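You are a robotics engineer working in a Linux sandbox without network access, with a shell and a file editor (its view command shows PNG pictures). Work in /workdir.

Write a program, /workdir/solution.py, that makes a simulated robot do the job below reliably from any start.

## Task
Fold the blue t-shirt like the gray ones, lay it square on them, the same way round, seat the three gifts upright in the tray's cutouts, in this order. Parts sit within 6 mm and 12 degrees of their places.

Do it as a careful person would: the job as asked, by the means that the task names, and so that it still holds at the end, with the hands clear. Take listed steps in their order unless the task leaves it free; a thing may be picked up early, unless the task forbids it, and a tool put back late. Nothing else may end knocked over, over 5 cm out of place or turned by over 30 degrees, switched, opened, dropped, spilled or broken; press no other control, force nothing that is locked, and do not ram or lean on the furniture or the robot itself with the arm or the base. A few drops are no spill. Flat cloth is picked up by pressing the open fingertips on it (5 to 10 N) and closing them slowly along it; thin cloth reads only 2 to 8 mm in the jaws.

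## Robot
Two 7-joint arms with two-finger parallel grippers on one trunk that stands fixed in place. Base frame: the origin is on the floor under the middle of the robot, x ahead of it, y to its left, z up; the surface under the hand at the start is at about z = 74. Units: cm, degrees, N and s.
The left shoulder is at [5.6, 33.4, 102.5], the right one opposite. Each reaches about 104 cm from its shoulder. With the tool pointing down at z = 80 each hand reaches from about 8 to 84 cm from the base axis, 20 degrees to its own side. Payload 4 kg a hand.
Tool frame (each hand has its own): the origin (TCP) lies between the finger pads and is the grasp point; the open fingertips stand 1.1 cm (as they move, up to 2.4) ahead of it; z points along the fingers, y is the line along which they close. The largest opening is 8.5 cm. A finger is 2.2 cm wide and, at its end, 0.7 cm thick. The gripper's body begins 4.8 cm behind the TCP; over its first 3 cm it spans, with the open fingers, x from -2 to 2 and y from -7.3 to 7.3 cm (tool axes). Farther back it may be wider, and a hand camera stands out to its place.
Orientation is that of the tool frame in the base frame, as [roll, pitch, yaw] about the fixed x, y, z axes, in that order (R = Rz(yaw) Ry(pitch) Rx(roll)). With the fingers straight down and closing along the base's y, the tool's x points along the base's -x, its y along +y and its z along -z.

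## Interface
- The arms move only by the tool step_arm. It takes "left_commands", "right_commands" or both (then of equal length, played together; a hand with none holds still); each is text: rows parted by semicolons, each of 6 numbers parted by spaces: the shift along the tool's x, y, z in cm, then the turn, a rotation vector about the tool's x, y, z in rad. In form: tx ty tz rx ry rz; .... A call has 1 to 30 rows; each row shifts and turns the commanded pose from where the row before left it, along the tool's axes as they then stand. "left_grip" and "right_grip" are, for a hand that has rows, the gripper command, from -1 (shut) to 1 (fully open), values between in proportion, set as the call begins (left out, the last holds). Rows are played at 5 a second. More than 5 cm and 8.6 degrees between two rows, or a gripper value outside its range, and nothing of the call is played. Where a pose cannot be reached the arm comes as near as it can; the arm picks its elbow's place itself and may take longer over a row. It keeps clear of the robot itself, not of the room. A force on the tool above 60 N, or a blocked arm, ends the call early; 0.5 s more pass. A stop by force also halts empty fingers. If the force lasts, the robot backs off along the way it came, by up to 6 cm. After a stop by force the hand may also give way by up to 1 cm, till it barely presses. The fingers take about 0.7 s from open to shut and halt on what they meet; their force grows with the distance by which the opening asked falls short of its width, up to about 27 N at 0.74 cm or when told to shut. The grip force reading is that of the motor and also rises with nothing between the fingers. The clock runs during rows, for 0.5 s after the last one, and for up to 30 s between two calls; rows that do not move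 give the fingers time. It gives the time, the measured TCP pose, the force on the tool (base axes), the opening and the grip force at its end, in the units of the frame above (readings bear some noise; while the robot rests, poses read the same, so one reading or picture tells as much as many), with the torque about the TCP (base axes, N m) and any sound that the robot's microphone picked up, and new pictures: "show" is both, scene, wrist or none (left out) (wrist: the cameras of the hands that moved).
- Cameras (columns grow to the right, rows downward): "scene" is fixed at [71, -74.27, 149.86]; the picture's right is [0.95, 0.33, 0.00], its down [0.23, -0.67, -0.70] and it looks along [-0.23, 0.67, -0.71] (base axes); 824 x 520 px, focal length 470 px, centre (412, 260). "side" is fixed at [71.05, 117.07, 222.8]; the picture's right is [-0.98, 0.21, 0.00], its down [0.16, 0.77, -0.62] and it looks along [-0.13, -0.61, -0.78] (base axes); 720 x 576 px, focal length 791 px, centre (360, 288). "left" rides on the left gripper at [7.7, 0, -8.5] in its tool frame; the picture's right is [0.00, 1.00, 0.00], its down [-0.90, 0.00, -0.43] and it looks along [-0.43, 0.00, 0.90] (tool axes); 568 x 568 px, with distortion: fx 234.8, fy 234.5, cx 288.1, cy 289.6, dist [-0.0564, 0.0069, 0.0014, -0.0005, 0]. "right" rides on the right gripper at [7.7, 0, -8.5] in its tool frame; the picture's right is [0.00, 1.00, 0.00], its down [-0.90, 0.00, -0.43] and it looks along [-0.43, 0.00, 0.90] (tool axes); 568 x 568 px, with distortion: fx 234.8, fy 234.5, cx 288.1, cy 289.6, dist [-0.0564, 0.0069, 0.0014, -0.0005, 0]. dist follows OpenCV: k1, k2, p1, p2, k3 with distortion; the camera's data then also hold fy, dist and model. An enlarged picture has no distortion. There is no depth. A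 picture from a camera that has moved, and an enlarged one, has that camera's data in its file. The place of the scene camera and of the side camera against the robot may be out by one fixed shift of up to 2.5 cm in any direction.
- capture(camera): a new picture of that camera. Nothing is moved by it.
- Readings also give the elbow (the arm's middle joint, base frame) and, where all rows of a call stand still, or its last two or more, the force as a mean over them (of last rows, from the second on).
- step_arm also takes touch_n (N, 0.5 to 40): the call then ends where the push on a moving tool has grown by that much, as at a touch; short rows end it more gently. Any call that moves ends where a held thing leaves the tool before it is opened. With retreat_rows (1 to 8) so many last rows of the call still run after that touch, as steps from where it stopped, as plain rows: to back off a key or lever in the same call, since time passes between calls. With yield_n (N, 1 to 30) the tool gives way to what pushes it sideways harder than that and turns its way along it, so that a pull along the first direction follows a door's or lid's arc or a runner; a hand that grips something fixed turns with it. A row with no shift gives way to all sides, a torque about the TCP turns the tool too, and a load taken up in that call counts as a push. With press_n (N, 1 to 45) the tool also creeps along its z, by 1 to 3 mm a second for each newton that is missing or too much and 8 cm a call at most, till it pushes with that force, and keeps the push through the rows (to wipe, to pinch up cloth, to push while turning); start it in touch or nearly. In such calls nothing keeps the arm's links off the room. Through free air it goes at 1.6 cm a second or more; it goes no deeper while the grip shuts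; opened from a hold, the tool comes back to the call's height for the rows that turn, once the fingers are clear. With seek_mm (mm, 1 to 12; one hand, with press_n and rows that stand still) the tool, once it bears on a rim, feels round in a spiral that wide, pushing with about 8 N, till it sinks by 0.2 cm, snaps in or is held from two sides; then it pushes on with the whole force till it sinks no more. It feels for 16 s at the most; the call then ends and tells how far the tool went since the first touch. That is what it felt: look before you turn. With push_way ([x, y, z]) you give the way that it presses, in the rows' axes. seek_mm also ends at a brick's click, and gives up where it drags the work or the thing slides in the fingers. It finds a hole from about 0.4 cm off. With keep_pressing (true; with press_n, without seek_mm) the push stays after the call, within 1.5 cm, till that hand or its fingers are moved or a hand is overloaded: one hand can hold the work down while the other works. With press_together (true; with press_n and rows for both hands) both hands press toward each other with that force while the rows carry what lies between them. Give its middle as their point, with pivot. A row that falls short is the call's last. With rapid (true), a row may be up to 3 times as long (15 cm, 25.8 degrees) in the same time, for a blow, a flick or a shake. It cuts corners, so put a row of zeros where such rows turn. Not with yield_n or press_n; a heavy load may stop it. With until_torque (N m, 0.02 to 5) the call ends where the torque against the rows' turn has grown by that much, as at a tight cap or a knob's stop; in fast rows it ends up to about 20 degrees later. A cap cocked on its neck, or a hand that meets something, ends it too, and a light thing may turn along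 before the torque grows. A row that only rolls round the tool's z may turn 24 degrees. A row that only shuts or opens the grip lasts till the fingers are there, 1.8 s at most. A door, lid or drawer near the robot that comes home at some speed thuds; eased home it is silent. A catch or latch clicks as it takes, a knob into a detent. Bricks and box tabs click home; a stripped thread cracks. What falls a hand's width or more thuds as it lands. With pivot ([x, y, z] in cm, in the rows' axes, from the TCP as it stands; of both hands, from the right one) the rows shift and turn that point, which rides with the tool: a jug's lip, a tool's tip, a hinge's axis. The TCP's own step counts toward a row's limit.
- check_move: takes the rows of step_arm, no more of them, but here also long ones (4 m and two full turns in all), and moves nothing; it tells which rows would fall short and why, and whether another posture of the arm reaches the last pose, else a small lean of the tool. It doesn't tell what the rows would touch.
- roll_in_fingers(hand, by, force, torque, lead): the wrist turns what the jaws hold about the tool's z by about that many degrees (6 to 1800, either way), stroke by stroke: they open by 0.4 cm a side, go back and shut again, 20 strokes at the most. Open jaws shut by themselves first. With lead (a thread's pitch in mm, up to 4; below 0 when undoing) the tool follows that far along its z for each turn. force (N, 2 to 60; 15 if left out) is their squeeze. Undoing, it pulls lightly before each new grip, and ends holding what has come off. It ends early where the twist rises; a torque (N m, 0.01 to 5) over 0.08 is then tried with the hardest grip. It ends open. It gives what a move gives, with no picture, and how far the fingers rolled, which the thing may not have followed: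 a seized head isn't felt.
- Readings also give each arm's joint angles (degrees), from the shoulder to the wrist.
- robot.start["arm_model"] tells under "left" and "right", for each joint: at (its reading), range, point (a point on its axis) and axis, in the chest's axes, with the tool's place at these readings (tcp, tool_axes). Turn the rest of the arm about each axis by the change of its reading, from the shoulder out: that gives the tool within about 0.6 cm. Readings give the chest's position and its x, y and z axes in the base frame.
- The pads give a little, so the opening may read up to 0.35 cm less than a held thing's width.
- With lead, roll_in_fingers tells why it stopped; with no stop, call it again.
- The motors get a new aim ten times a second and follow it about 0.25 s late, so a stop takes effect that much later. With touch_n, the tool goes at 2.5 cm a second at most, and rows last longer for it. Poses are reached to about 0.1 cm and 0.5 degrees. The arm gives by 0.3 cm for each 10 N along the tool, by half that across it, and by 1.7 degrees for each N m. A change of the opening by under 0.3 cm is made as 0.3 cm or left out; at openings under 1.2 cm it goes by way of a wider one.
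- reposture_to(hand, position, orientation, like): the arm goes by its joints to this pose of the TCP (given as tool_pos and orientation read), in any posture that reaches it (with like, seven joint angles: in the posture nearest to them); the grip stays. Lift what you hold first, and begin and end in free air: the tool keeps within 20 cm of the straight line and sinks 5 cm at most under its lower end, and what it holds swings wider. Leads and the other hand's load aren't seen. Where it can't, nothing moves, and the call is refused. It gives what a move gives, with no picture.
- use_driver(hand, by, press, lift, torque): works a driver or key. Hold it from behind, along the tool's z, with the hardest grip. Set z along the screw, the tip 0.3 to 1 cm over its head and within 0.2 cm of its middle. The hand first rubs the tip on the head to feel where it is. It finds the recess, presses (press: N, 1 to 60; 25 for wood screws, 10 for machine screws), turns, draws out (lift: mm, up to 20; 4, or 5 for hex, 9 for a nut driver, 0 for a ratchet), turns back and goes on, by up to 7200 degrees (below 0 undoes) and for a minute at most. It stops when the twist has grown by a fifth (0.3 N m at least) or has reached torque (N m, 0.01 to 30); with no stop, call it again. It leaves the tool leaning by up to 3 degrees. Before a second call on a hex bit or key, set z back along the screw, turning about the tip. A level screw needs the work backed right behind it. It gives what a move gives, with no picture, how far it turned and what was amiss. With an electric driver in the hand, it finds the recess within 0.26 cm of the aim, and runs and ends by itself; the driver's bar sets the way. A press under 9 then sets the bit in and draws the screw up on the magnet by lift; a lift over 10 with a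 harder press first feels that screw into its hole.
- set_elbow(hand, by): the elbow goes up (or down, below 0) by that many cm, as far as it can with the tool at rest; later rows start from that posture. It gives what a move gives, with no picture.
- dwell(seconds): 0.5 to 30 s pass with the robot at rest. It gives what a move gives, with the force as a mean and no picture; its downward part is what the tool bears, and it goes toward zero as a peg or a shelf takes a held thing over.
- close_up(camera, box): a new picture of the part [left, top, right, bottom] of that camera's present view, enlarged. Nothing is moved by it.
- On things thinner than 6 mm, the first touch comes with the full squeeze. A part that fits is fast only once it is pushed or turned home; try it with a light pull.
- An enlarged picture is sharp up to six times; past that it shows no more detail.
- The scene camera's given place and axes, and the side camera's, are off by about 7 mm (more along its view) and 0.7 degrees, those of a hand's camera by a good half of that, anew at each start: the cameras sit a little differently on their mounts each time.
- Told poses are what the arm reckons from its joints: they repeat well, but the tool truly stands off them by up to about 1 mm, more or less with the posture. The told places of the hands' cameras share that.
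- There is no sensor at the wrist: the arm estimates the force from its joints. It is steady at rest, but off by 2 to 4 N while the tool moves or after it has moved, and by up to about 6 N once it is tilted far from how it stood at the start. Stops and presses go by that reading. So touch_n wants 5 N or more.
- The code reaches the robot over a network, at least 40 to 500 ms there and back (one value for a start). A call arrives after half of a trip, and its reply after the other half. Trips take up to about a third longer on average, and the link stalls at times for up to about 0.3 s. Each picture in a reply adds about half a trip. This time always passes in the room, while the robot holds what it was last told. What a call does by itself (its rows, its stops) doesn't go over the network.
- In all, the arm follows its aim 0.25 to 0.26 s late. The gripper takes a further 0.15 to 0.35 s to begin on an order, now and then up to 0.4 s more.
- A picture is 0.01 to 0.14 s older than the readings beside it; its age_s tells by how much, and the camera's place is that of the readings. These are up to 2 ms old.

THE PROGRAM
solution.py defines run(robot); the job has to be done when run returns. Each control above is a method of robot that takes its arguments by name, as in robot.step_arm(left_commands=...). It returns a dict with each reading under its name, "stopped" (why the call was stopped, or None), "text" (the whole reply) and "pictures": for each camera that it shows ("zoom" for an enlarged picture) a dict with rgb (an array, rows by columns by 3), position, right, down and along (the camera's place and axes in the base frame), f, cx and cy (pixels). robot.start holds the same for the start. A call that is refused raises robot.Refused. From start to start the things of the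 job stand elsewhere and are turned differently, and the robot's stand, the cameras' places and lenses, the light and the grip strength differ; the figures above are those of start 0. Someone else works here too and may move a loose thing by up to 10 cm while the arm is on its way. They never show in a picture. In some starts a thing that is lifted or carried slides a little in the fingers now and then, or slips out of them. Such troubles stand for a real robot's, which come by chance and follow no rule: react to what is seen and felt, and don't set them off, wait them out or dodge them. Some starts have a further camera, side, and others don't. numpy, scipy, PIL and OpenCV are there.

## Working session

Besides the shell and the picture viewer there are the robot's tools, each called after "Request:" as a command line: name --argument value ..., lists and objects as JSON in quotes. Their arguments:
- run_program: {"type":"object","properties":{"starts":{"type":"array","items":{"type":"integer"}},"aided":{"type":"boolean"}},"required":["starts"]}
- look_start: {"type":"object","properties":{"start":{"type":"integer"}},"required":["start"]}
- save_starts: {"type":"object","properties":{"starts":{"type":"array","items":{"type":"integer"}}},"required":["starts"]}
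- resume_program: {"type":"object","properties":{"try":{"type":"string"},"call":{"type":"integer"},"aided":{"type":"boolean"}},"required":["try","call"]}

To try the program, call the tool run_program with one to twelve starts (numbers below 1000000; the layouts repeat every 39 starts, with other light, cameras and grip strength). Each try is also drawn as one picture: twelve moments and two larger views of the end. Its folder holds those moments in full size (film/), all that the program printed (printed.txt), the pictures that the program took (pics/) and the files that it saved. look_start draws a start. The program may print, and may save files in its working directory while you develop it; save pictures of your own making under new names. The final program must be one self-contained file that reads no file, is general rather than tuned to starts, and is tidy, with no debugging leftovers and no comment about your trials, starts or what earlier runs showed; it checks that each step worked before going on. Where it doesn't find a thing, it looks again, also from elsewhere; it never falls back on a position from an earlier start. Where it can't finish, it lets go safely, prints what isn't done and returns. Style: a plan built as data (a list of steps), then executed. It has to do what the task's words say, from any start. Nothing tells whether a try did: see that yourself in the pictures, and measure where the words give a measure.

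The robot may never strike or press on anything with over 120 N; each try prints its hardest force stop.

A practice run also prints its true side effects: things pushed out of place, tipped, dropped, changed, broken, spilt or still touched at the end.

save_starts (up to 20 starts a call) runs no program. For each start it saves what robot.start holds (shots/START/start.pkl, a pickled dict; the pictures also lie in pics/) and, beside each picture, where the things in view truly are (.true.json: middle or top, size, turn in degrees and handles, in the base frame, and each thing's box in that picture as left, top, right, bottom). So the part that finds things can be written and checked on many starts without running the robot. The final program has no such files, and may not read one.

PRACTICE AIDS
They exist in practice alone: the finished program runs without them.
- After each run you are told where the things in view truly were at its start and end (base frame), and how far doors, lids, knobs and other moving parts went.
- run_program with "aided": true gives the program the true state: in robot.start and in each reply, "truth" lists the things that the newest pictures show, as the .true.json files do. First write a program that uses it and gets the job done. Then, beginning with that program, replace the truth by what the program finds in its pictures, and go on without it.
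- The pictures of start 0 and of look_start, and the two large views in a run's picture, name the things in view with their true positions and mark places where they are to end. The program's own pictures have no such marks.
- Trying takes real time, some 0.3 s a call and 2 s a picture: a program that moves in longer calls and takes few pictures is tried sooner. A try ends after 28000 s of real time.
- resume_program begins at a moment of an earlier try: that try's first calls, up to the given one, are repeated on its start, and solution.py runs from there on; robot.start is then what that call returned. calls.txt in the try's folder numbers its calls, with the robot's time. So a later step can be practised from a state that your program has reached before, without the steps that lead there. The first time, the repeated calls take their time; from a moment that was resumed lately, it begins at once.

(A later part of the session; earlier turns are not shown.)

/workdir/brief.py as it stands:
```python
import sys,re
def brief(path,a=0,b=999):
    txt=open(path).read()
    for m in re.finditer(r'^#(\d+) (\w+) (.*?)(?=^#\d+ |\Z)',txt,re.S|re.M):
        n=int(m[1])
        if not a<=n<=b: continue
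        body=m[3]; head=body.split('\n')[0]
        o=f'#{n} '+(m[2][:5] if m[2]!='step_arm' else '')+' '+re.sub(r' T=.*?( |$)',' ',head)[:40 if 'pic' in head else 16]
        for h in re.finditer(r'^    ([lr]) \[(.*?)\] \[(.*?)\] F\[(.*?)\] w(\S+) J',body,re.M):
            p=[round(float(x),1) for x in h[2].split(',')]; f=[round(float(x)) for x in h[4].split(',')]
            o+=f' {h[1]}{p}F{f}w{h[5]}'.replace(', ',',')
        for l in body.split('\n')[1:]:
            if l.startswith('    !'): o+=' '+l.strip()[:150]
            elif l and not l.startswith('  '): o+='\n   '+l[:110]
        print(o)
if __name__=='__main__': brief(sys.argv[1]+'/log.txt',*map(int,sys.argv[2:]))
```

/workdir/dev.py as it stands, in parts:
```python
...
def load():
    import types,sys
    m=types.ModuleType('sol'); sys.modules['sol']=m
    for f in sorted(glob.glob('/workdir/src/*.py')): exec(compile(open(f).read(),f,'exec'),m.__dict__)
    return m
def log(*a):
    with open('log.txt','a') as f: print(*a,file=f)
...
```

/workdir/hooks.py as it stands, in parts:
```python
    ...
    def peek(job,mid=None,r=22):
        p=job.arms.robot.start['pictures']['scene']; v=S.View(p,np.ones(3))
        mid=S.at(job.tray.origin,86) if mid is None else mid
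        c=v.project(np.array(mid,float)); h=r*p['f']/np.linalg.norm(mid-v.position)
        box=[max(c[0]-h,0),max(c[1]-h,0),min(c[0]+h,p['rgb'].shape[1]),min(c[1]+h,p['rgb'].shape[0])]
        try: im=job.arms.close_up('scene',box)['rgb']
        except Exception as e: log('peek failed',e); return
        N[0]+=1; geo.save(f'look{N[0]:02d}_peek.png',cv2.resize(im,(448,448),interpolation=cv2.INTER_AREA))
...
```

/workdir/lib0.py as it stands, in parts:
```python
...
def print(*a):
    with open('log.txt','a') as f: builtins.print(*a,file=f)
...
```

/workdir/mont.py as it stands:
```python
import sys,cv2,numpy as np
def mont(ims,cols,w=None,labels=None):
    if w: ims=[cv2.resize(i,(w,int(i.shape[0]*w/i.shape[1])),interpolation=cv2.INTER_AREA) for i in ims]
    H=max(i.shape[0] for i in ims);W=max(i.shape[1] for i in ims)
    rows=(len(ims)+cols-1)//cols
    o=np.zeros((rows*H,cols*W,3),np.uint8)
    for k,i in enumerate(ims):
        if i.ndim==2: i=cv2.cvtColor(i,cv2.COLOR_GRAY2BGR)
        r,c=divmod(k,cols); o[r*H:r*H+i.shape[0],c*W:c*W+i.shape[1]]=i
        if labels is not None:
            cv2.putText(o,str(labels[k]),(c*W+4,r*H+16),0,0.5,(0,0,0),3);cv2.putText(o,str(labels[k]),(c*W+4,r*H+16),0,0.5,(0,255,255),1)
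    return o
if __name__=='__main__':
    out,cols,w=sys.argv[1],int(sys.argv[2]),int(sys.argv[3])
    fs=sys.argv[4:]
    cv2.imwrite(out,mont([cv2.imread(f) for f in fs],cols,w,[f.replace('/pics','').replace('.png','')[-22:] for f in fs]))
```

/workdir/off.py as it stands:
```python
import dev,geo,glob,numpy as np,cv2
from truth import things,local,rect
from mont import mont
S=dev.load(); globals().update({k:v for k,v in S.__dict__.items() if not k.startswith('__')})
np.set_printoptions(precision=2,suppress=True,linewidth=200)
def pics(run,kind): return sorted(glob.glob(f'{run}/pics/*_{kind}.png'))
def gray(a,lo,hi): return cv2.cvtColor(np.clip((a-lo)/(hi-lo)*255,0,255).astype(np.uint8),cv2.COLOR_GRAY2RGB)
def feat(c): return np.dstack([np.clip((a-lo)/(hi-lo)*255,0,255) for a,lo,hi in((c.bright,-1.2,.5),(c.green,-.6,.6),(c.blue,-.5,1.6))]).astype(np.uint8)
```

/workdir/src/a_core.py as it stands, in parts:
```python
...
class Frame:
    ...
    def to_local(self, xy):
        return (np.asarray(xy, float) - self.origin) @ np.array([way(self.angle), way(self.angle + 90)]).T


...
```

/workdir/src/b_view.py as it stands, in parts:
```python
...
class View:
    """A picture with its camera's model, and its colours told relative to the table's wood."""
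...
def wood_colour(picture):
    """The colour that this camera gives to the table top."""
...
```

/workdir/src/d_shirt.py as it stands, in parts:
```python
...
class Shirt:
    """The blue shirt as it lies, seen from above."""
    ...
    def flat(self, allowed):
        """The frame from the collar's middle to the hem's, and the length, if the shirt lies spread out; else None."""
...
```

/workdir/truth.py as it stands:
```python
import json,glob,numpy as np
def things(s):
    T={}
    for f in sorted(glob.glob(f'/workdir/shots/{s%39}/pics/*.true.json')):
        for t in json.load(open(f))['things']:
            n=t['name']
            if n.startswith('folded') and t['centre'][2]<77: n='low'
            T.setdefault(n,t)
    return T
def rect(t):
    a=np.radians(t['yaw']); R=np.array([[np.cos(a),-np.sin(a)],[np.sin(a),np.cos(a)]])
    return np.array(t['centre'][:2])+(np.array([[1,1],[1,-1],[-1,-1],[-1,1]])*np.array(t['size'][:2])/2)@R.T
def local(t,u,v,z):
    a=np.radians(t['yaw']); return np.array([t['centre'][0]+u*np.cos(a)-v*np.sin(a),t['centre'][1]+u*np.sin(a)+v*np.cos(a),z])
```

Request:
run_program --starts '[3003,3011,3004,3008,3021,3029]' --aided true

```text
start 3003: the program ran to its end; ended at 289 s after 96 calls; force stops 0; side effects: none; picture: runs/017_start3003/film.png
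truly, at the start (base frame, cm): blue t-shirt middle [52.3, 5.9, 77.2], its own corners (two of the hem, then the upper outer ends) [[44.4, 5.5, 74.1], [51.6, 6.4, 74.1], [57.2, -3.9, 74.1], [46.8, 13.6, 74.1]], the middle of its top edge [60.7, 3.7, 74.5], 21% lying open; gift tray middle [63.9, -24.9, 74.9], turned 174.0 degrees; soap tin middle [59.6, 48.1, 76.5], turned -96.0 degrees; coin purse middle [60.2, 31.4, 76.3], turned -107.0 degrees; suede brush middle [59.9, 41.1, 76.5], turned 105.0 degrees; folded gray t-shirt middle [64.3, -19.6, 77.5], turned 175.0 degrees; folded gray t-shirt middle [63.9, -20.1, 75.4], turned 174.0 degrees; gift board middle [55.4, 39.6, 74.6], turned -89.0 degrees
truly, at the end (base frame, cm): blue t-shirt middle [65.0, -19.5, 79.6], its own corners (two of the hem, then the upper outer ends) [[76.7, -25.3, 75.3], [59.1, -25.5, 78.9], [58.9, -21.2, 79.4], [68.2, -24.5, 80.2]], the middle of its top edge [63.3, -32.5, 76.5], 34% lying open; gift tray middle [63.9, -24.9, 74.9], turned 174.0 degrees; soap tin middle [59.6, 48.1, 76.5], turned -96.0 degrees; coin purse middle [60.2, 31.4, 76.3], turned -107.0 degrees; suede brush middle [59.9, 41.1, 76.5], turned 105.0 degrees; folded gray t-shirt middle [64.3, -19.5, 77.5], turned 175.0 degrees; gift board middle [55.4, 39.6, 74.6], turned -89.0 degrees; folded gray t-shirt middle [63.9, -20.1, 75.4], turned 174.0 degrees
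The shirt lies folded on the pile and the three gifts are seated.

start 3011: the program ran to its end; ended at 1255 s after 536 calls; force stops 0; side effects: none; picture: runs/017_start3011/film.png
truly, at the start (base frame, cm): blue t-shirt middle [47.3, 15.9, 77.2], its own corners (two of the hem, then the upper outer ends) [[39.4, 15.5, 74.1], [46.6, 16.4, 74.1], [52.2, 6.1, 74.1], [41.8, 23.6, 74.1]], the middle of its top edge [55.7, 13.7, 74.5], 21% lying open; gift tray middle [61.2, -18.3, 74.9], turned -16.0 degrees; soap tin middle [63.7, 42.6, 76.1], turned -31.0 degrees; coin purse middle [49.7, 56.1, 76.3], turned 75.0 degrees; suede brush middle [61.0, 57.8, 76.5], turned 74.0 degrees; gift board middle [53.0, 49.5, 74.6], turned -90.0 degrees; folded gray t-shirt middle [59.8, -23.5, 77.5], turned -16.0 degrees; folded gray t-shirt middle [60.2, -23.0, 75.4], turned -16.0 degrees
truly, at the end (base frame, cm): blue t-shirt middle [60.0, -23.6, 80.1], its own corners (two of the hem, then the upper outer ends) [[50.5, -13.1, 78.6], [66.1, -16.4, 79.3], [63.3, -23.6, 80.0], [62.8, -22.0, 79.2]], the middle of its top edge [65.3, -13.0, 78.3], 28% lying open; gift tray middle [61.2, -18.3, 74.9], turned -16.0 degrees; soap tin middle [63.7, 42.6, 76.1], turned -31.0 degrees; coin purse middle [49.7, 56.1, 76.3], turned 75.0 degrees; suede brush middle [61.0, 57.8, 76.5], turned 74.0 degrees; folded gray t-shirt middle [59.8, -23.5, 77.5], turned -16.0 degrees; folded gray t-shirt middle [60.2, -23.1, 75.4], turned -16.0 degrees
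check that the shirt lies square: the collar is off by 4.0 cm
spreading the shirt: the right hand holds no cloth
spreading the shirt: the right hand holds no cloth
spreading the shirt: the right hand holds no cloth
spreading the shirt: the right hand holds no cloth
spreading the shirt: the right hand holds no cloth
spreading the shirt: the right hand holds no cloth
spreading the shirt: the right hand holds no cloth
spreading the shirt: the right hand holds no cloth
spreading the shirt: the right hand holds no cloth
spreading the shirt: the right hand holds no cloth
spreading the shirt: the right hand holds no cloth
spreading the shirt: the right hand holds no cloth
spreading the shirt: the right hand holds no cloth
spreading the shirt: the right hand holds no cloth
spreading the shirt: the right hand holds no cloth
spreading the shirt: the right hand holds no cloth
spreading the shirt: the right hand holds no cloth
spreading the shirt: the right hand holds no cloth
spread the shirt out face down: the shirt does not lie flat
spreading the shirt: the right hand holds no cloth
spreading the shirt: the right hand holds no cloth
spreading the shirt: the right hand holds no cloth
spreading the shirt: the right hand holds no cloth
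spreading the shirt: the right hand holds no cloth
spreading the shirt: the right hand holds no cloth
spreading the shirt: the right hand holds no cloth
spreading the shirt: the right hand holds no cloth
spreading the shirt: the right hand holds no cloth
spreading the shirt: the right hand holds no cloth
spreading the shirt: the right hand holds no cloth
spreading the shirt: the right hand holds no cloth
spreading the shirt: the right hand holds no cloth
spreading the shirt: the right hand holds no cloth
spreading the shirt: the right hand holds no cloth
spreading the shirt: the right hand holds no cloth
spreading the shirt: the right hand holds no cloth
spreading the shirt: the right hand holds no cloth
spread the shirt out face down: the shirt does not lie flat
Not done: spread the shirt out face down; fold the shirt's right side in; fold the shirt's left side in; check the shirt's width; fold the shirt's hem up; lay the shirt on the pile; check that the shirt lies square

start 3004: the program ran to its end; ended at 342 s after 113 calls; force stops 0; side effects: none; picture: runs/017_start3004/film.png
truly, at the start (base frame, cm): blue t-shirt middle [51.7, -0.9, 77.2], its own corners (two of the hem, then the upper outer ends) [[59.6, -0.4, 74.1], [52.4, -1.3, 74.1], [46.8, 8.9, 74.1], [57.2, -8.6, 74.1]], the middle of its top edge [43.3, 1.3, 74.5], 20% lying open; gift tray middle [53.5, -43.0, 74.9], turned -105.0 degrees; soap tin middle [58.0, 31.9, 76.5], turned -171.0 degrees; coin purse middle [56.0, 22.4, 75.8], turned -3.0 degrees; suede brush middle [52.2, 47.4, 75.5], turned 76.0 degrees; gift board middle [59.3, 33.8, 74.6], turned -93.0 degrees; folded gray t-shirt middle [48.3, -41.8, 77.5], turned -104.0 degrees; folded gray t-shirt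 middle [48.7, -42.3, 75.4], turned -105.0 degrees
truly, at the end (base frame, cm): blue t-shirt middle [47.3, -41.5, 80.0], its own corners (two of the hem, then the upper outer ends) [[50.5, -39.1, 79.0], [46.7, -52.1, 75.4], [54.0, -38.7, 80.4], [48.5, -38.5, 80.8]], the middle of its top edge [59.8, -47.0, 76.8], 32% lying open; gift tray middle [53.5, -43.0, 74.9], turned -105.0 degrees; soap tin middle [58.0, 31.9, 76.5], turned -171.0 degrees; coin purse middle [56.0, 22.4, 75.8], turned -3.0 degrees; suede brush middle [52.2, 47.4, 75.5], turned 76.0 degrees; folded gray t-shirt middle [48.3, -41.8, 77.5], turned -104.0 degrees; gift board middle [59.3, 33.8, 74.6], turned -93.0 degrees; folded gray t-shirt middle [48.7, -42.3, 75.4], turned -105.0 degrees
The shirt lies folded on the pile and the three gifts are seated.

start 3008: the program ran to its end; ended at 250 s after 96 calls; force stops 0; side effects: none; picture: runs/017_start3008/film.png
truly, at the start (base frame, cm): blue t-shirt middle [47.3, 10.9, 77.2], its own corners (two of the hem, then the upper outer ends) [[39.4, 10.5, 74.1], [46.6, 11.4, 74.1], [52.2, 1.1, 74.1], [41.8, 18.6, 74.1]], the middle of its top edge [55.7, 8.7, 74.5], 21% lying open; gift tray middle [50.4, -24.1, 74.9], turned -112.0 degrees; soap tin middle [43.4, 34.3, 76.2], turned 85.0 degrees; coin purse middle [54.8, 35.7, 76.3], turned -6.0 degrees; suede brush middle [43.9, 49.9, 76.5], turned 96.0 degrees; folded gray t-shirt middle [45.4, -22.2, 77.5], turned -111.0 degrees; folded gray t-shirt middle [45.8, -22.3, 75.4], turned -112.0 degrees; gift board middle [52.3, 43.7, 74.6], turned -98.0 degrees
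truly, at the end (base frame, cm): blue t-shirt middle [44.4, -21.9, 80.0], its own corners (two of the hem, then the upper outer ends) [[53.8, -20.4, 78.8], [50.9, -28.9, 79.0], [46.3, -23.9, 80.2], [47.1, -18.2, 79.2]], the middle of its top edge [55.1, -27.4, 78.7], 28% lying open; gift tray middle [50.4, -24.1, 74.9], turned -112.0 degrees; soap tin middle [43.4, 34.3, 76.2], turned 85.0 degrees; coin purse middle [54.8, 35.7, 76.3], turned -6.0 degrees; suede brush middle [43.9, 49.9, 76.5], turned 96.0 degrees; folded gray t-shirt middle [45.4, -22.2, 77.5], turned -111.0 degrees; folded gray t-shirt middle [45.8, -22.3, 75.4], turned -112.0 degrees; gift board middle [52.3, 43.7, 74.6], turned -98.0 degrees
The shirt lies folded on the pile and the three gifts are seated.

start 3021: the program ran to its end; ended at 252 s after 96 calls; force stops 0; side effects: none; picture: runs/017_start3021/film.png
truly, at the start (base frame, cm): blue t-shirt middle [52.3, 15.9, 77.2], its own corners (two of the hem, then the upper outer ends) [[44.4, 15.5, 74.1], [51.6, 16.4, 74.1], [57.2, 6.1, 74.1], [46.8, 23.6, 74.1]], the middle of its top edge [60.7, 13.7, 74.5], 21% lying open; gift tray middle [51.1, -18.0, 74.9], turned -102.0 degrees; soap tin middle [50.2, 52.0, 76.5], turned 24.0 degrees; coin purse middle [59.8, 46.0, 76.3], turned -83.0 degrees; suede brush middle [45.0, 42.9, 75.5], turned -10.0 degrees; folded gray t-shirt middle [45.8, -17.0, 77.5], turned -102.0 degrees; folded gray t-shirt middle [46.3, -17.7, 75.4], turned -102.0 degrees; gift board middle [58.1, 48.0, 74.6], turned -93.0 degrees
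truly, at the end (base frame, cm): blue t-shirt middle [45.2, -16.9, 80.0], its own corners (two of the hem, then the upper outer ends) [[53.6, -14.5, 79.2], [52.0, -22.2, 78.8], [48.8, -18.5, 79.5], [46.0, -19.3, 79.8]], the middle of its top edge [57.2, -20.1, 78.3], 27% lying open; gift tray middle [51.1, -18.0, 74.9], turned -102.0 degrees; soap tin middle [50.2, 52.0, 76.5], turned 24.0 degrees; coin purse middle [59.8, 46.0, 76.3], turned -83.0 degrees; suede brush middle [45.0, 42.9, 75.5], turned -10.0 degrees; folded gray t-shirt middle [45.8, -17.0, 77.5], turned -102.0 degrees; folded gray t-shirt middle [46.3, -17.7, 75.4], turned -102.0 degrees
The shirt lies folded on the pile and the three gifts are seated.

start 3029: the program ran to its end; ended at 260 s after 96 calls; force stops 0; side effects: none; picture: runs/017_start3029/film.png
truly, at the start (base frame, cm): blue t-shirt middle [57.3, 10.9, 77.2], its own corners (two of the hem, then the upper outer ends) [[49.4, 10.5, 74.1], [56.6, 11.4, 74.1], [62.2, 1.1, 74.1], [51.8, 18.6, 74.1]], the middle of its top edge [65.7, 8.7, 74.5], 21% lying open; gift tray middle [60.8, -29.5, 74.9], turned -83.0 degrees; soap tin middle [72.1, 55.1, 76.0], turned -140.0 degrees; coin purse middle [53.8, 40.8, 75.9], turned -15.0 degrees; suede brush middle [64.0, 41.8, 76.5], turned -143.0 degrees; folded gray t-shirt middle [55.5, -30.2, 77.5], turned -83.0 degrees; folded gray t-shirt middle [56.3, -29.6, 75.4], turned -83.0 degrees
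truly, at the end (base frame, cm): blue t-shirt middle [55.1, -30.5, 79.8], its own corners (two of the hem, then the upper outer ends) [[62.0, -23.9, 78.9], [63.1, -34.2, 79.3], [58.2, -33.9, 79.9], [58.0, -29.2, 79.1]], the middle of its top edge [67.6, -30.2, 77.8], 31% lying open; gift tray middle [60.8, -29.5, 74.9], turned -83.0 degrees; soap tin middle [72.1, 55.1, 76.0], turned -140.0 degrees; coin purse middle [53.8, 40.8, 75.9], turned -15.0 degrees; suede brush middle [64.0, 41.8, 76.5], turned -143.0 degrees; folded gray t-shirt middle [55.5, -30.2, 77.5], turned -83.0 degrees; folded gray t-shirt middle [56.3, -29.6, 75.4], turned -83.0 degrees
The shirt lies folded on the pile and the three gifts are seated.
```

```bash
cd /workdir; for r in runs/017*; do echo "## $r"; grep -E "^(EXPECT|TRUTH .'name': 'blue|SHIFT|wall|>>)" $r/log.txt | head -24 | sed -e 's/EXPECT //; s/allowed.*//; s/.own_corners.*lies_open/ open/; s/TRUTH .*blue t-shirt.,//' | tr '\n' '|' | cut -c1-1500; echo; done; python3 -c "
import glob,cv2
from mont import mont
ims=[];lab=[]
for r in sorted(glob.glob('runs/017*')):
    for f in sorted(glob.glob(r+'/look*peek.png'))[:2]: ims.append(cv2.imread(f)); lab.append(f[14:18]+' '+f[-11:-9])
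cv2.imwrite('v/b.png',mont(ims,4,380,lab))
"
```

```text
## runs/017_start3003
SHIFT {'left': array([-0.30367797, -0.10443306, -0.05001672]), 'right': array([0., 0., 0.])}|SHIFT {'left': array([-0.30367797, -0.10443306, -0.05001672]), 'right': array([-0.0601939 ,  0.03346798,  0.01602901])}|>> shake_out|>> lay_flat|the right fold off -1.1..-0.3 |the right fold's lower end off -0.5..0.9 |the left fold off 0.9..1.8 |the left fold's lower end off 0.9..1.9 |the width off [1.7] |the collar off [-0.2] |the folded size off [-1.2, 0.9] |a loose end off [0.6] |the shirt's size off [0.7, 2.1] |a corner off [0.8, -0.4, 1.5, 0.1, 1.1, 2.1, 0.4, 1.7] |a loose end off [0.5] |the collar off [0.8] | 'centre': [65.0, -19.6, 79.6], 'corners': [[56.7, -10.6, 82.0], [54.8, -31.2, 77.9], [74.3, -29.7, 76.1], [75.0, -11.2, 79.6]], 'top_z': 83.0,  open': 0.33, 'neck': [63.3, -32.5, 76.5]}| 'centre': [65.0, -19.5, 79.6], 'corners': [[56.6, -9.6, 81.1], [54.8, -31.2, 77.9], [74.3, -29.7, 76.1], [75.3, -11.2, 81.1]], 'top_z': 82.6,  open': 0.34, 'neck': [63.3, -32.5, 76.5]}|wall 1752.270171403885|

## runs/017_start3004
SHIFT {'left': array([0.10056113, 0.04407419, 0.0211087 ]), 'right': array([0., 0., 0.])}|SHIFT {'left': array([0.10056113, 0.04407419, 0.0211087 ]), 'right': array([0.03873133, 0.06216574, 0.02977339])}|>> shake_out|>> lay_flat|>> lay_sideways|>> lay_flat|the right fold off -0.3..-0.0 |the right fold's lower end off -0.1..1.3 |the left fold off 0.5..2.2 |the left fold's lower end off -1.4..0.4 |the width off [0.8] |the collar off [-1.8] |the folded size off [0.0, 0.3] |a loose end off [0.4] |the shirt's size off [1.9, 1.1] |a corner off [0.4, -1.9, 2.3, -1.0, 1.5, 0.1, -0.4, -0.8] |a loose end off [1.2] |the collar off [1.7] | 'centre': [47.3, -41.5, 80.1], 'corners': [[37.0, -47.6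, 79.2], [56.3, -54.2, 77.4], [62.3, -38.5, 77.9], [42.3, -30.2, 81.1]], 'top_z': 83.5,  open': 0.32, 'neck': [59.8, -47.0, 76.9]}| 'centre': [47.3, -41.5, 80.0], 'corners': [[37.1, -48.5, 79.2], [56.3, -54.2, 77.4], [62.2, -38.5, 77.8], [42.1, -30.1, 79.7]], 'top_z': 82.9,  open': 0.32, 'neck': [59.8, -47.0, 76.8]}|wall 2074.4542865753174|

## runs/017_start3008
SHIFT {'left': array([-0.23290109, -0.59200417, -0.28353193]), 'right': array([0., 0., 0.])}|SHIFT {'left': array([-0.23290109, -0.59200417, -0.28353193]), 'right': array([ 0.29823833, -0.04329972, -0.02073778])}|>> shake_out|>> lay_flat|the right fold off 0.0..0.4 |the right fold's lower end off 0.1..0.7 |the left fold off 0.8..1.4 |the left fold's lower end off 0.8..1.4 |the width off [0.2] |the collar off [-0.8] |the folded size off [-2.4, -0.9] |a loose end off [0.6] |the shirt's size off [-0.8, -0.0] |a corner off [0.6, -0.1, -0.2, -0.3, -0.0, -0.3, 0.8, -0.1] |a loose end off [0.1] |the collar off [0.7] | 'centre': [44.4, -21.9, 80.1], 'corners': [[33.6, -27.2, 82.0], [54.1, -32.9, 78.4], [56.9, -17.6, 79.1], [40.1, -10.7, 82.3]], 'top_z': 83.1,  open': 0.27, 'neck': [55.1, -27.4, 78.7]}| 'centre': [44.4, -21.9, 80.0], 'corners': [[33.0, -27.1, 80.5], [54.1, -32.9, 78.4], [56.9, -17.6, 79.1], [39.6, -10.6, 81.3]], 'top_z': 82.1,  open': 0.28, 'neck': [55.1, -27.4, 78.7]}|wall 1566.6466839313507|

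## runs/017_start3011
SHIFT {'left': array([0.40643744, 0.26748149, 0.12810643]), 'right': array([0., 0., 0.])}|SHIFT {'left': array([0.40643744, 0.26748149, 0.12810643]), 'right': array([ 0.05352256, -0.40365565, -0.1933251 ])}|>> shake_out|>> lay_flat|the right fold off -0.4..-0.1 |the right fold's lower end off -0.4..0.1 |the left fold off 0.6..1.3 |the left fold's lower end off 0.2..1.6 |the width off [0.9] |the collar off [-0.2] |the folded size off [-2.4, -0.3] |a loose end off [0.6] |the shirt's size off [-0.1, -0.3] |a corner off [1.7, 0.1, 1.6, 1.3, 0.6, 1.0, 0.8, -0.2] |a loose end off [1.6] |the collar off [4.0] | 'centre': [60.0, -23.6, 80.2], 'corners': [[49.2, -28.7, 79.8], [66.1, -34.1, 81.1], [71.7, -17.2, 79.2], [50.5, -13.1, 78.6]], 'top_z': 83.1,  open': 0.28, 'neck': [65.3, -12.9, 78.3]}|>> put_shirt_down|>> fetch|>> put_shirt_down|>> fetch|>> put_shirt_down|>> fetch|>> put_shirt_down|

## runs/017_start3021
SHIFT {'left': array([-0.19125761,  0.32947172,  0.15779577]), 'right': array([0., 0., 0.])}|SHIFT {'left': array([-0.19125761,  0.32947172,  0.15779577]), 'right': array([0.63483061, 0.09073684, 0.04345711])}|>> shake_out|>> lay_flat|the right fold off -0.4..-0.1 |the right fold's lower end off -0.5..0.2 |the left fold off -0.1..0.6 |the left fold's lower end off -0.3..0.8 |the width off [0.0] |the collar off [-0.1] |the folded size off [-1.8, -0.5] |a loose end off [0.3] |the shirt's size off [-0.4, -1.2] |a corner off [0.9, 0.5, 0.5, 0.5, 0.5, -0.8, 0.9, -0.7] |a loose end off [0.5] |the collar off [0.2] | 'centre': [45.3, -16.9, 80.1], 'corners': [[35.5, -23.3, 81.7], [53.7, -28.1, 78.7], [57.6, -11.1, 79.0], [39.6, -6.3, 81.1]], 'top_z': 82.8,  open': 0.27, 'neck': [57.2, -20.0, 78.3]}| 'centre': [45.2, -16.9, 80.0], 'corners': [[35.1, -23.3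, 81.0], [53.7, -28.1, 78.7], [57.6, -11.1, 79.0], [39.2, -6.0, 80.3]], 'top_z': 82.2,  open': 0.27, 'neck': [57.2, -20.1, 78.3]}|wall 1621.825010061264|

## runs/017_start3029
SHIFT {'left': array([ 0.31696463, -0.06479685, -0.03103352]), 'right': array([0., 0., 0.])}|SHIFT {'left': array([ 0.31696463, -0.06479685, -0.03103352]), 'right': array([-0.53689041, -0.24989324, -0.11968279])}|>> shake_out|>> lay_flat|the right fold off -0.6..-0.1 |the right fold's lower end off -0.0..1.1 |the left fold off 1.4..2.0 |the left fold's lower end off 0.4..1.8 |the width off [1.5] |the collar off [-1.1] |the folded size off [-1.5, 0.7] |a loose end off [0.4] |the shirt's size off [0.1, 1.4] |a corner off [0.8, -1.0, 0.9, -1.0, 0.8, 0.4, 0.8, 0.4] |a loose end off [0.3] |the collar off [1.0] | 'centre': [55.1, -30.5, 79.9], 'corners': [[46.4, -21.5, 81.8], [47.3, -40.7, 80.9], [67.5, -39.0, 78.3], [64.6, -19.6, 78.8]], 'top_z': 82.8,  open': 0.31, 'neck': [67.6, -30.2, 77.8]}| 'centre': [55.1, -30.5, 79.8], 'corners': [[45.6, -21.5, 81.1], [46.8, -40.8, 80.2], [67.5, -39.0, 78.3], [64.6, -19.6, 78.8]], 'top_z': 81.7,  open': 0.31, 'neck': [67.6, -30.2, 77.8]}|wall 1615.2784838676453|
```

View /workdir/v/b.png

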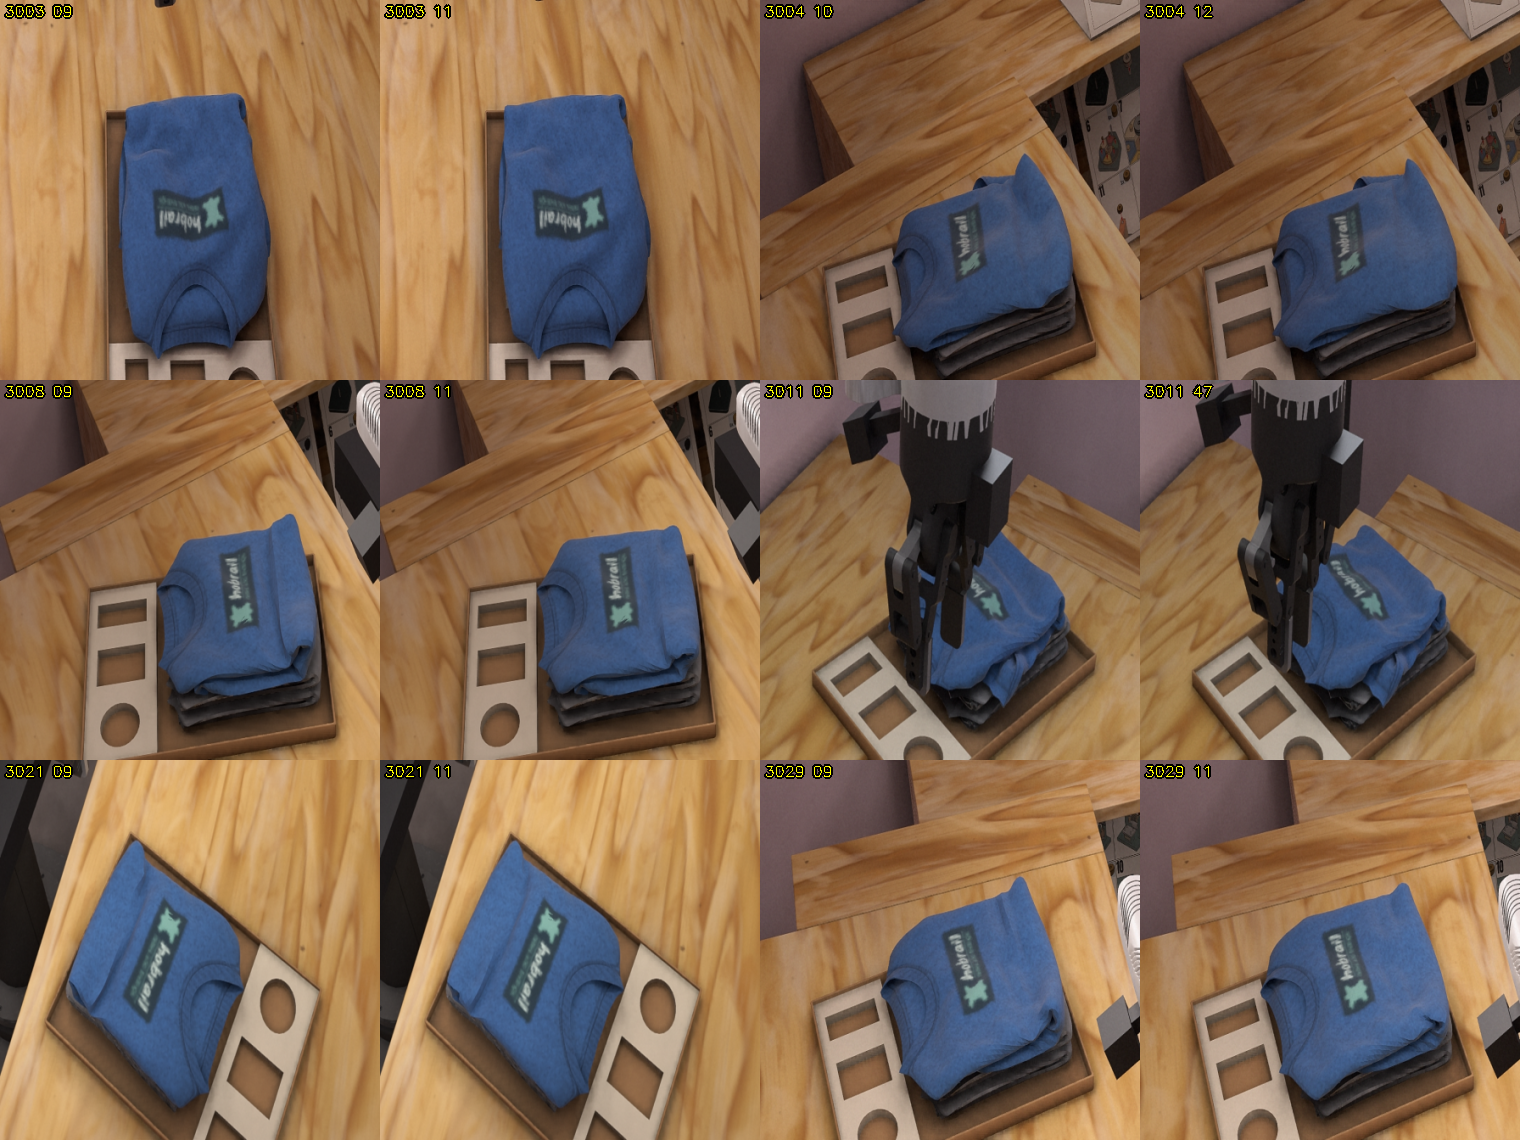

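```bash
cd /workdir; python3 sides.py 'runs/017*'; python3 -c "
import glob,cv2
from mont import mont
ims=[];lab=[]
for r in sorted(glob.glob('runs/017*')):
    fs=sorted(glob.glob(r+'/look*.png')); k=[i for i,f in enumerate(fs) if 'fold_side' in f]; h=[i for i,f in enumerate(fs) if 'fold_hem' in f]; c=[i for i,f in enumerate(fs) if 'check_stack' in f]
    for i in (k[0]-1,k[0],k[-1],h[0],c[0]): ims.append(cv2.imread(fs[i])); lab.append(r[-4:]+' '+fs[i].split('look')[1][:8])
cv2.imwrite('v/a.png',mont(ims,5,300,lab))
"; grep -n "collar is off" runs/017_start3011/log.txt; python3 brief.py runs/017_start3011 86 112 | cut -c1-210
```

```text
3003 r ll 1 (13,18.6)>1.5 mid 10.0 (40,13.3)>3.5 mid 8.4 | line 9.2 9.6 9.5 9.1 8.6 7.6 | far side moved 0.0 0.3 | collar -4.8 4.8 > -8.7 -5.4 4.4
3003 l ll 2 (13,20.6)>-0.3 mid 10.1 (42,11.8)>4.7 mid 8.2 | line 9.3 9.8 9.7 10.2 10.1 9.4 | far side moved 0.2 0.3 | collar -8.7 -5.4 4.4 > -8.7 -5.1 4.5 9.0
3004 r rl 1 (10,24.0)>-4.0 mid 10.0 (39,12.6)>3.7 mid 8.1 | line 8.6 8.7 8.8 8.7 8.5 6.6 | far side moved 0.2 0.6 | collar -4.8 4.8 > -8.5 -6.1 4.0
3004 l ll 1 (14,18.6)>2.5 mid 10.5 (38,13.1)>3.3 mid 8.2 | line 9.8 10.8 10.4 9.3 7.8 7.4 | far side moved -0.0 0.2 | collar -8.5 -6.1 4.0 > -8.1 -5.5 4.9
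3008 r ll 1 (12,19.8)>-0.1 mid 9.8 (41,14.4)>3.3 mid 8.9 | line 7.8 8.2 8.3 8.4 8.3 7.8 | far side moved 0.7 1.0 | collar -4.5 4.8 > -5.6 4.4
3008 l ll 2 (9,15.6)>4.2 mid 9.9 (42,9.2)>5.9 mid 7.5 | line 9.3 9.6 9.5 9.8 10.0 9.2 | far side moved 0.3 0.4 | collar -5.6 4.4 > -5.2 4.8
3011 r ll 1 (13,18.2)>1.5 mid 9.8 (41,14.0)>3.6 mid 8.8 | line 8.9 8.8 8.9 9.0 8.8 8.5 | far side moved 0.2 0.4 | collar -4.8 4.6 > -8.6 -5.4 4.6
3011 l ll 2 (12,21.9)>-3.1 mid 9.4 (43,11.1)>4.2 mid 7.7 | line 9.0 9.2 9.5 9.7 9.9 8.7 | far side moved 0.3 0.7 | collar -8.6 -5.4 4.6 > -8.4 -5.2 4.7
3021 r ll 1 (12,19.2)>0.3 mid 9.8 (41,14.5)>3.7 mid 9.1 | line 9.0 8.8 8.6 9.2 8.9 8.4 | far side moved 0.5 0.9 | collar -4.8 4.9 > -5.8 4.6
3021 l ll 2 (11,20.7)>-2.0 mid 9.4 (43,8.8)>4.8 mid 6.8 | line 8.5 8.5 8.7 9.1 9.2 8.4 | far side moved 0.2 0.3 | collar -5.8 4.6 > -5.7 4.9 8.2
3029 r ll 1 (12,20.5)>0.1 mid 10.3 (42,13.5)>2.8 mid 8.2 | line 9.4 9.0 8.8 8.8 8.4 7.6 | far side moved 0.0 0.4 | collar -4.9 4.7 > -5.9 4.4
3029 l ll 2 (11,21.1)>-1.0 mid 10.1 (42,12.5)>4.4 mid 8.4 | line 10.0 10.2 10.1 10.5 9.8 8.9 | far side moved 0.3 0.6 | collar -5.9 4.4 > -5.8 4.4
252:check that the shirt lies square: the collar is off by 4.0 cm
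#86  32s sim 3.0  l[50.8,-27.1,82.4]F[-1,-1,1]w4.96/0.0 r[65.4,-32.0,82.6]F[1,-1,-1]w5.03/0.0
#87  11s sim 1.8  l[50.7,-27.1,99.8]F[-1,-1,0]w4.96/0.1 r[65.3,-32.0,100.0]F[0,1,-1]w5.03/0.1
   == check that the shirt lies square
#88  3s sim 3.0  l[42.0,20.1,108.1]F[-2,-2,0]w5.0/0.0 r[53.9,-23.3,116.0]F[1,0,0]w5.03/0.0
#89 close 2s {'camera': 'right', 'box': [69, 0, 50
   LOOK 8 check_stack area 395 print 16 whole True hems 0 [ 60.  -22.5]
   EXPECT the shirt's size off [-0.1, -0.3] allowed 2.5
   EXPECT a corner off [1.7, 0.1, 1.6, 1.3, 0.6, 1.0, 0.8, -0.2] allowed 2.5
   EXPECT a loose end off [1.6] allowed 1.5
   EXPECT the collar off [4.0] allowed 2.0
#90 close 1s {'camera': 'scene', 'box': [400, 71, 
   TRUTH {'name': 'blue t-shirt', 'centre': [60.0, -23.6, 80.2], 'corners': [[49.2, -28.7, 79.8], [66.1, -34.1, 8
   TRUTH {'name': 'folded gray t-shirt', 'centre': [59.8, -23.5, 77.5], 'size': [18.9, 22.9, 2.1], 'yaw': -16.0, 
   check that the shirt lies square: the collar is off by 4.0 cm
   >> put_shirt_down
#91  2s sim 2.5  l[42.0,20.1,108.1]F[-1,-2,0]w3.49/0.1 r[54.0,-23.4,115.9]F[0,0,0]w3.55/0.0
#92  2s sim 1.2  l[42.0,20.0,114.1]F[-2,0,0]w3.49/0.0 r[53.9,-23.4,121.9]F[1,0,-1]w3.55/0.1
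   == spread the shirt out face down
#93  1s sim 1.1  l[42.0,20.1,108.1]F[-1,0,1]w3.49/0.0 r[53.9,-22.7,116.0]F[0,0,0]w3.55/0.1
#94 close 1s {'camera': 'right', 'box': [71, 0, 50
   LOOK 10 spread_shirt area 497 print 20 whole True hems 0 [ 59.8 -22.5]
   >> fetch
#95  3s sim 2.9  l[40.1,48.0,108.2]F[-1,0,1]w3.49/0.0
#96  4s sim 4.5  r[28.5,17.9,78.5]F[0,0,-1]w3.04/0.1
#97  1s sim 1.4  r[28.5,17.8,76.4]F[0,1,2]w3.04/0.0
#98  2s sim 1.9  r[28.5,17.8,76.5]F[1,1,1]w0.0/18.2
#99  2s sim 2.0  r[28.5,17.8,76.5]F[1,1,1]w4.0/0.1
#100  2s sim 1.1  r[29.0,17.3,78.8]F[0,0,0]w4.0/0.0
#101  2s sim 1.6  r[29.0,17.2,76.2]F[0,0,2]w4.0/0.0
#102  2s sim 2.1  r[29.0,17.2,76.4]F[-2,1,3]w0.0/20.1
   spreading the shirt: the right hand holds no cloth
   >> put_shirt_down
#103  2s sim 2.0  l[40.1,48.0,108.2]F[-2,0,1]w3.49/0.1 r[29.0,17.2,76.3]F[0,0,2]w3.49/0.0
#104  2s sim 2.2  l[40.0,48.0,114.2]F[-2,0,1]w3.49/0.1 r[29.0,17.2,100.0]F[0,0,-1]w3.49/0.0
#105  3s sim 3.1  l[42.1,20.0,108.0]F[-1,1,1]w3.49/0.1 r[53.8,-22.7,116.0]F[0,1,1]w3.49/0.0
#106 close 1s {'camera': 'right', 'box': [69, 0, 50
   LOOK 11 put_shirt_down area 497 print 21 whole True hems 0 [ 59.8 -22.4]
   >> fetch
#107  3s sim 3.5  l[40.2,48.0,108.2]F[-1,0,0]w3.49/0.1
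#108  5s sim 4.6  r[28.5,17.8,78.5]F[1,1,0]w2.99/0.0
#109  1s sim 1.5  r[28.5,17.8,76.4]F[1,-2,0]w2.99/0.0
#110  2s sim 2.0  r[28.5,17.8,76.4]F[1,-1,0]w0.0/20.1
#111  2s sim 2.1  r[28.5,17.8,76.5]F[0,-1,-1]w4.0/0.1
#112  1s sim 1.0  r[29.0,17.2,78.8]F[-2,0,0]w4.0/0.1
```

View /workdir/v/a.png

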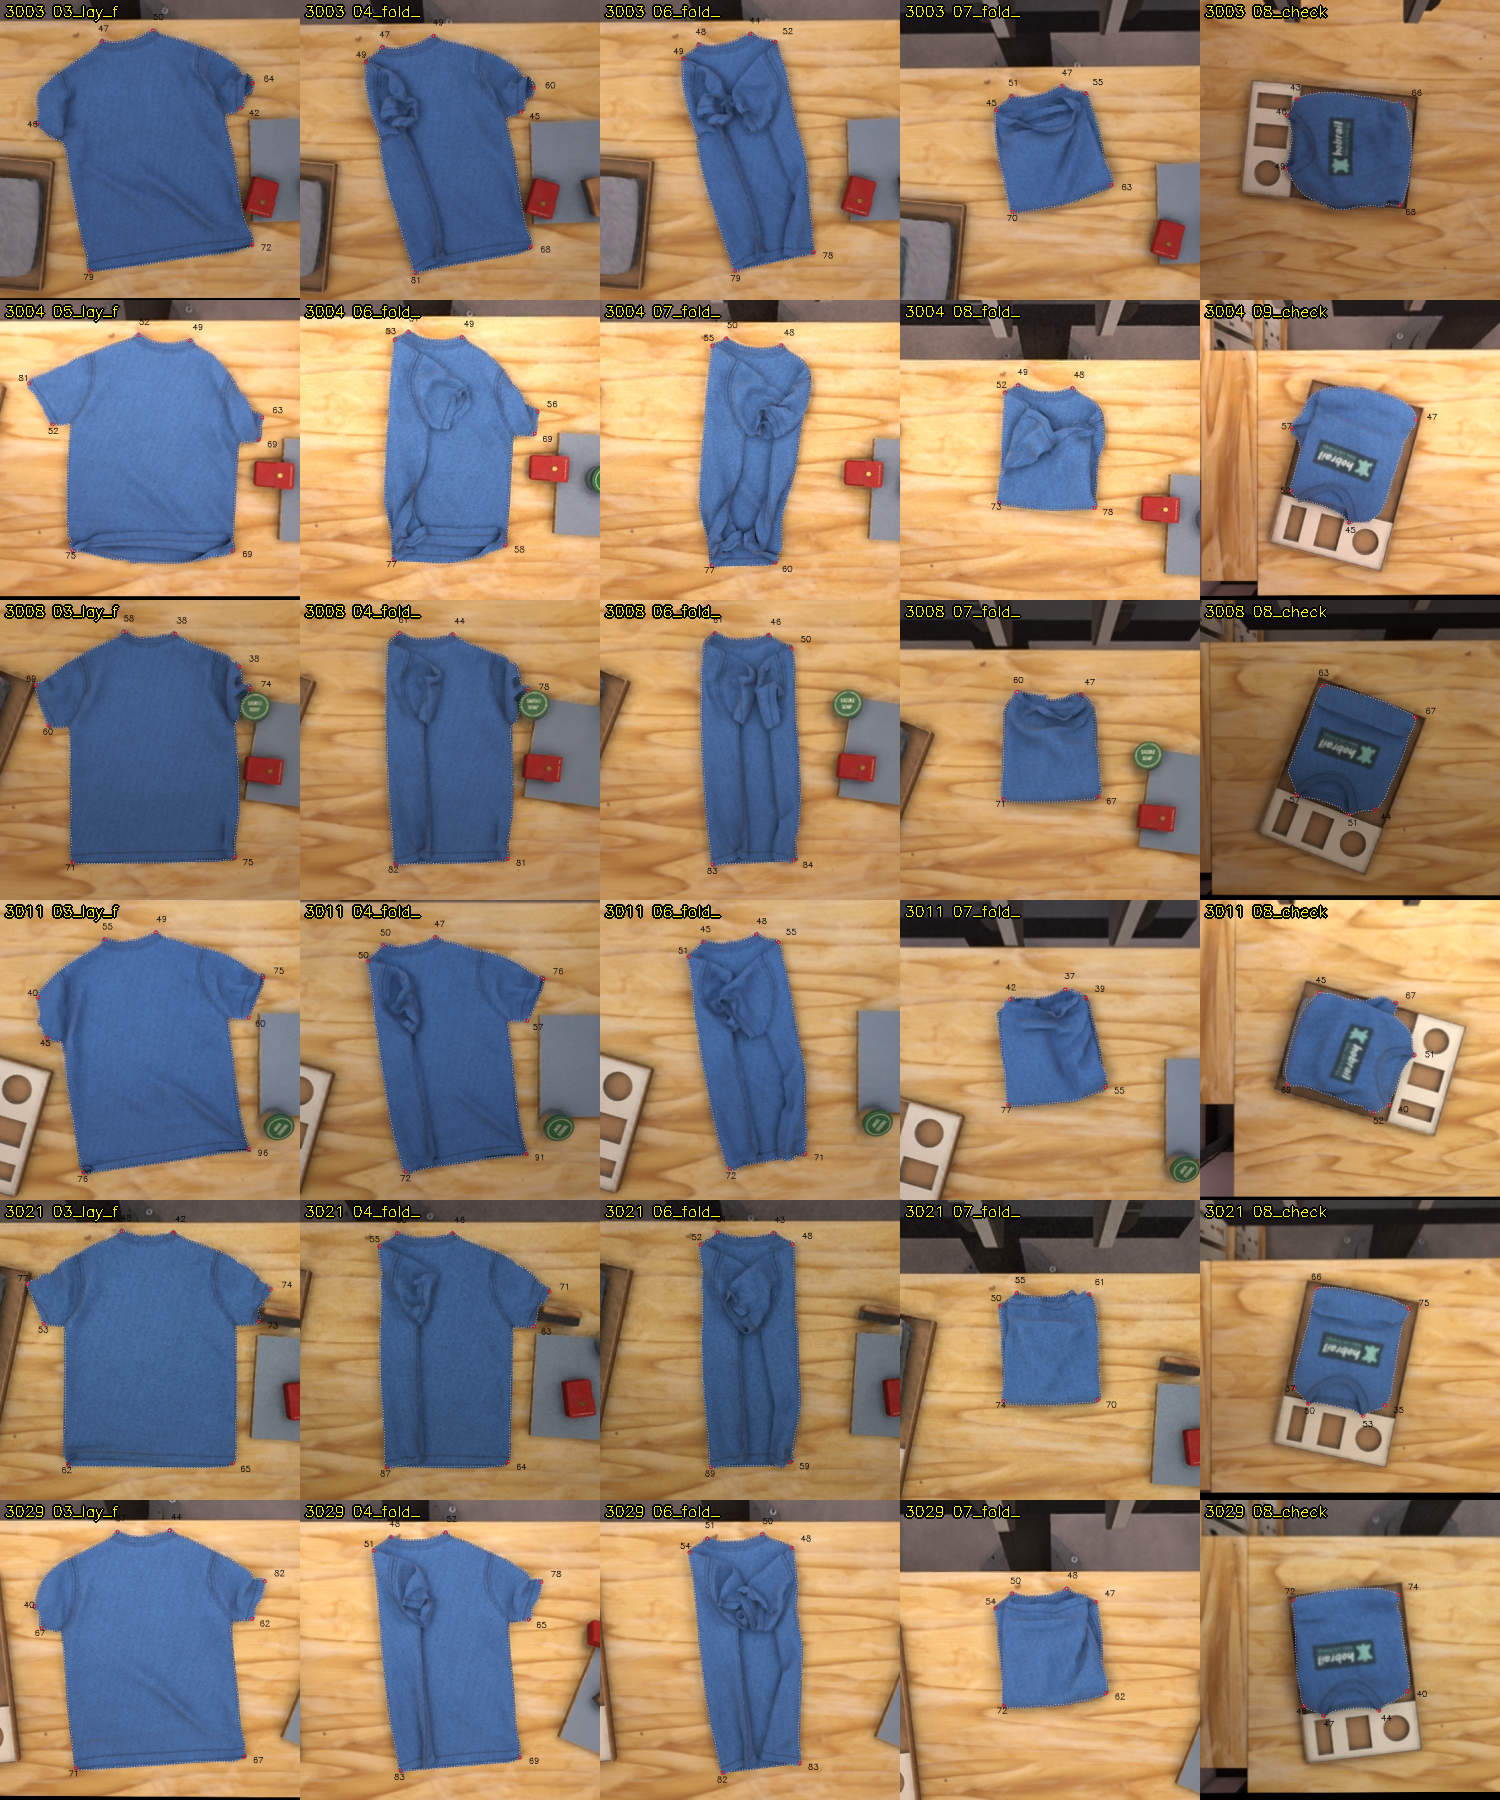

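```bash
cd /workdir; cat > t15.py <<'E'
import re,sys
from off import *
from scipy.spatial.transform import Rotation as Rot
r=sys.argv[1]; txt=open(r+'/log.txt').read(); W={}; SH={}
for h in HANDS:
    W[h]=wood_colour(geo.load(r+'/pics/'+re.search(r"capture .*'"+h+r"'.* pic (\S+)",txt)[1]))
    SH[h]=np.array(re.findall("'"+h+r"': array\(\[(.*?)\]\)",txt)[-1].split(','),float)
secs=re.split(r'^== ',txt,flags=re.M)
m=re.findall(r"close_up .*'camera': '(left|right)'.* pic (\S+)",[x for x in secs if x.startswith('spread')][0])[-1]
for z in(74.4,74.6):
    a=Shirt([View(geo.load(r+'/pics/'+m[1]),W[m[0]],SH[m[0]])],z); f,L=a.flat(9); print(f,L)
f,L=Shirt([View(geo.load(r+'/pics/'+m[1]),W[m[0]],SH[m[0]])]).flat(9)
for sec in secs:
  if sec.startswith('fold'):
    print(sec.split('\n')[0])
    for x in re.finditer(r'^    ([lr]) \[(.*?)\] \[(.*?)\] F\[(.*?)\] w(\S+)/',sec,re.M):
        z=Rot.from_euler('xyz',np.array(x[3].split(','),float),degrees=True).as_matrix()[:,2]
        t=np.array(x[2].split(','),float)+2.4*z
        if t[2]<79: print('  ',x[1],f.to_local(t[:2]),round(t[2]-74,1),'lean',round(np.degrees(np.arccos(-z[2]))),x[4],x[5])
E
python3 t15.py runs/017_start3029
```

```text
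Frame(origin=array([34.77,  7.45]), angle=3.5993423663130186) 43.513176848640725
Frame(origin=array([34.71,  7.58]), angle=3.418399277357105) 43.16426591953266
fold the shirt's right side in
   l [ 41.35 -13.56] 2.0 lean 18 -1.9, 2.3, 0.1 2.99
   r [ 12.2  -20.41] 2.2 lean 1 -0.3, 1.7, 0.9 3.04
   l [ 41.45 -13.6 ] 0.5 lean 18 -3.2, 2.0, 5.7 2.99
   r [ 12.24 -20.46] 0.4 lean 1 -1.5, 0.6, 5.0 3.04
   l [ 41.55 -13.54] 0.5 lean 18 -1.1, 1.9, 5.5 0.41
   r [ 12.29 -20.36] 0.4 lean 1 0.1, 2.2, 4.5 0.36
   l [41.39 -2.8 ] 1.4 lean 18 -0.4, 1.0, -0.4 0.41
   r [12.24  0.01] 1.5 lean 12 -0.2, 0.5, 0.2 0.36
   l [41.37 -2.82] 1.4 lean 18 -0.2, 1.1, -1.0 3.52
   r [12.21 -0.01] 1.5 lean 12 -1.0, 1.8, 0.5 3.55
fold the shirt's left side in
   l [10.91 21.28] 2.2 lean 1 0.1, 0.4, -0.7 2.99
   l [10.94 21.25] 0.3 lean 1 0.7, 0.7, 2.0 2.99
   l [10.95 21.21] 0.3 lean 1 0.2, 0.4, 0.3 0.15
   l [11.07 -0.87] 2.2 lean 1 -1.0, 2.2, 0.3 0.15
   l [11.05 -0.86] 2.2 lean 1 -1.2, 2.0, 0.3 3.49
   l [42.13 12.57] 2.1 lean 6 -1.5, 1.6, 0.0 2.96
   l [42.21 12.56] 0.5 lean 6 -1.2, 2.2, 5.6 2.99
   l [42.21 12.47] 0.6 lean 6 -1.2, 0.9, 5.7 0.2
   l [41.23  4.42] 1.5 lean 6 -1.1, 2.1, 0.7 0.2
   l [41.23  4.43] 1.5 lean 6 -1.0, 2.3, -0.5 3.49
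fold the shirt's hem up
   l [42.13  7.83] 2.3 lean 19 -1.2, 1.0, -0.9 4.0
   r [43.24 -5.01] 2.9 lean 30 -0.3, 1.5, 0.1 4.05
   l [42.16  7.84] 0.4 lean 19 -1.1, 2.9, -0.3 4.0
   r [43.21 -5.07] 0.8 lean 30 -0.2, 0.9, 2.9 4.08
   l [42.18  7.87] 0.6 lean 19 -1.3, 2.1, 2.3 0.36
   r [43.18 -4.98] 0.8 lean 30 -1.1, 1.5, 4.0 0.27
   l [6.53 7.09] 2.8 lean 19 0.7, 1.8, -0.1 0.36
   r [ 6.37 -5.66] 2.7 lean 30 -0.2, 1.6, 1.8 0.27
   l [6.54 7.08] 2.7 lean 19 0.5, 2.1, -0.3 3.55
   r [ 6.41 -5.64] 2.7 lean 30 -0.4, 1.1, 1.4 3.49
```

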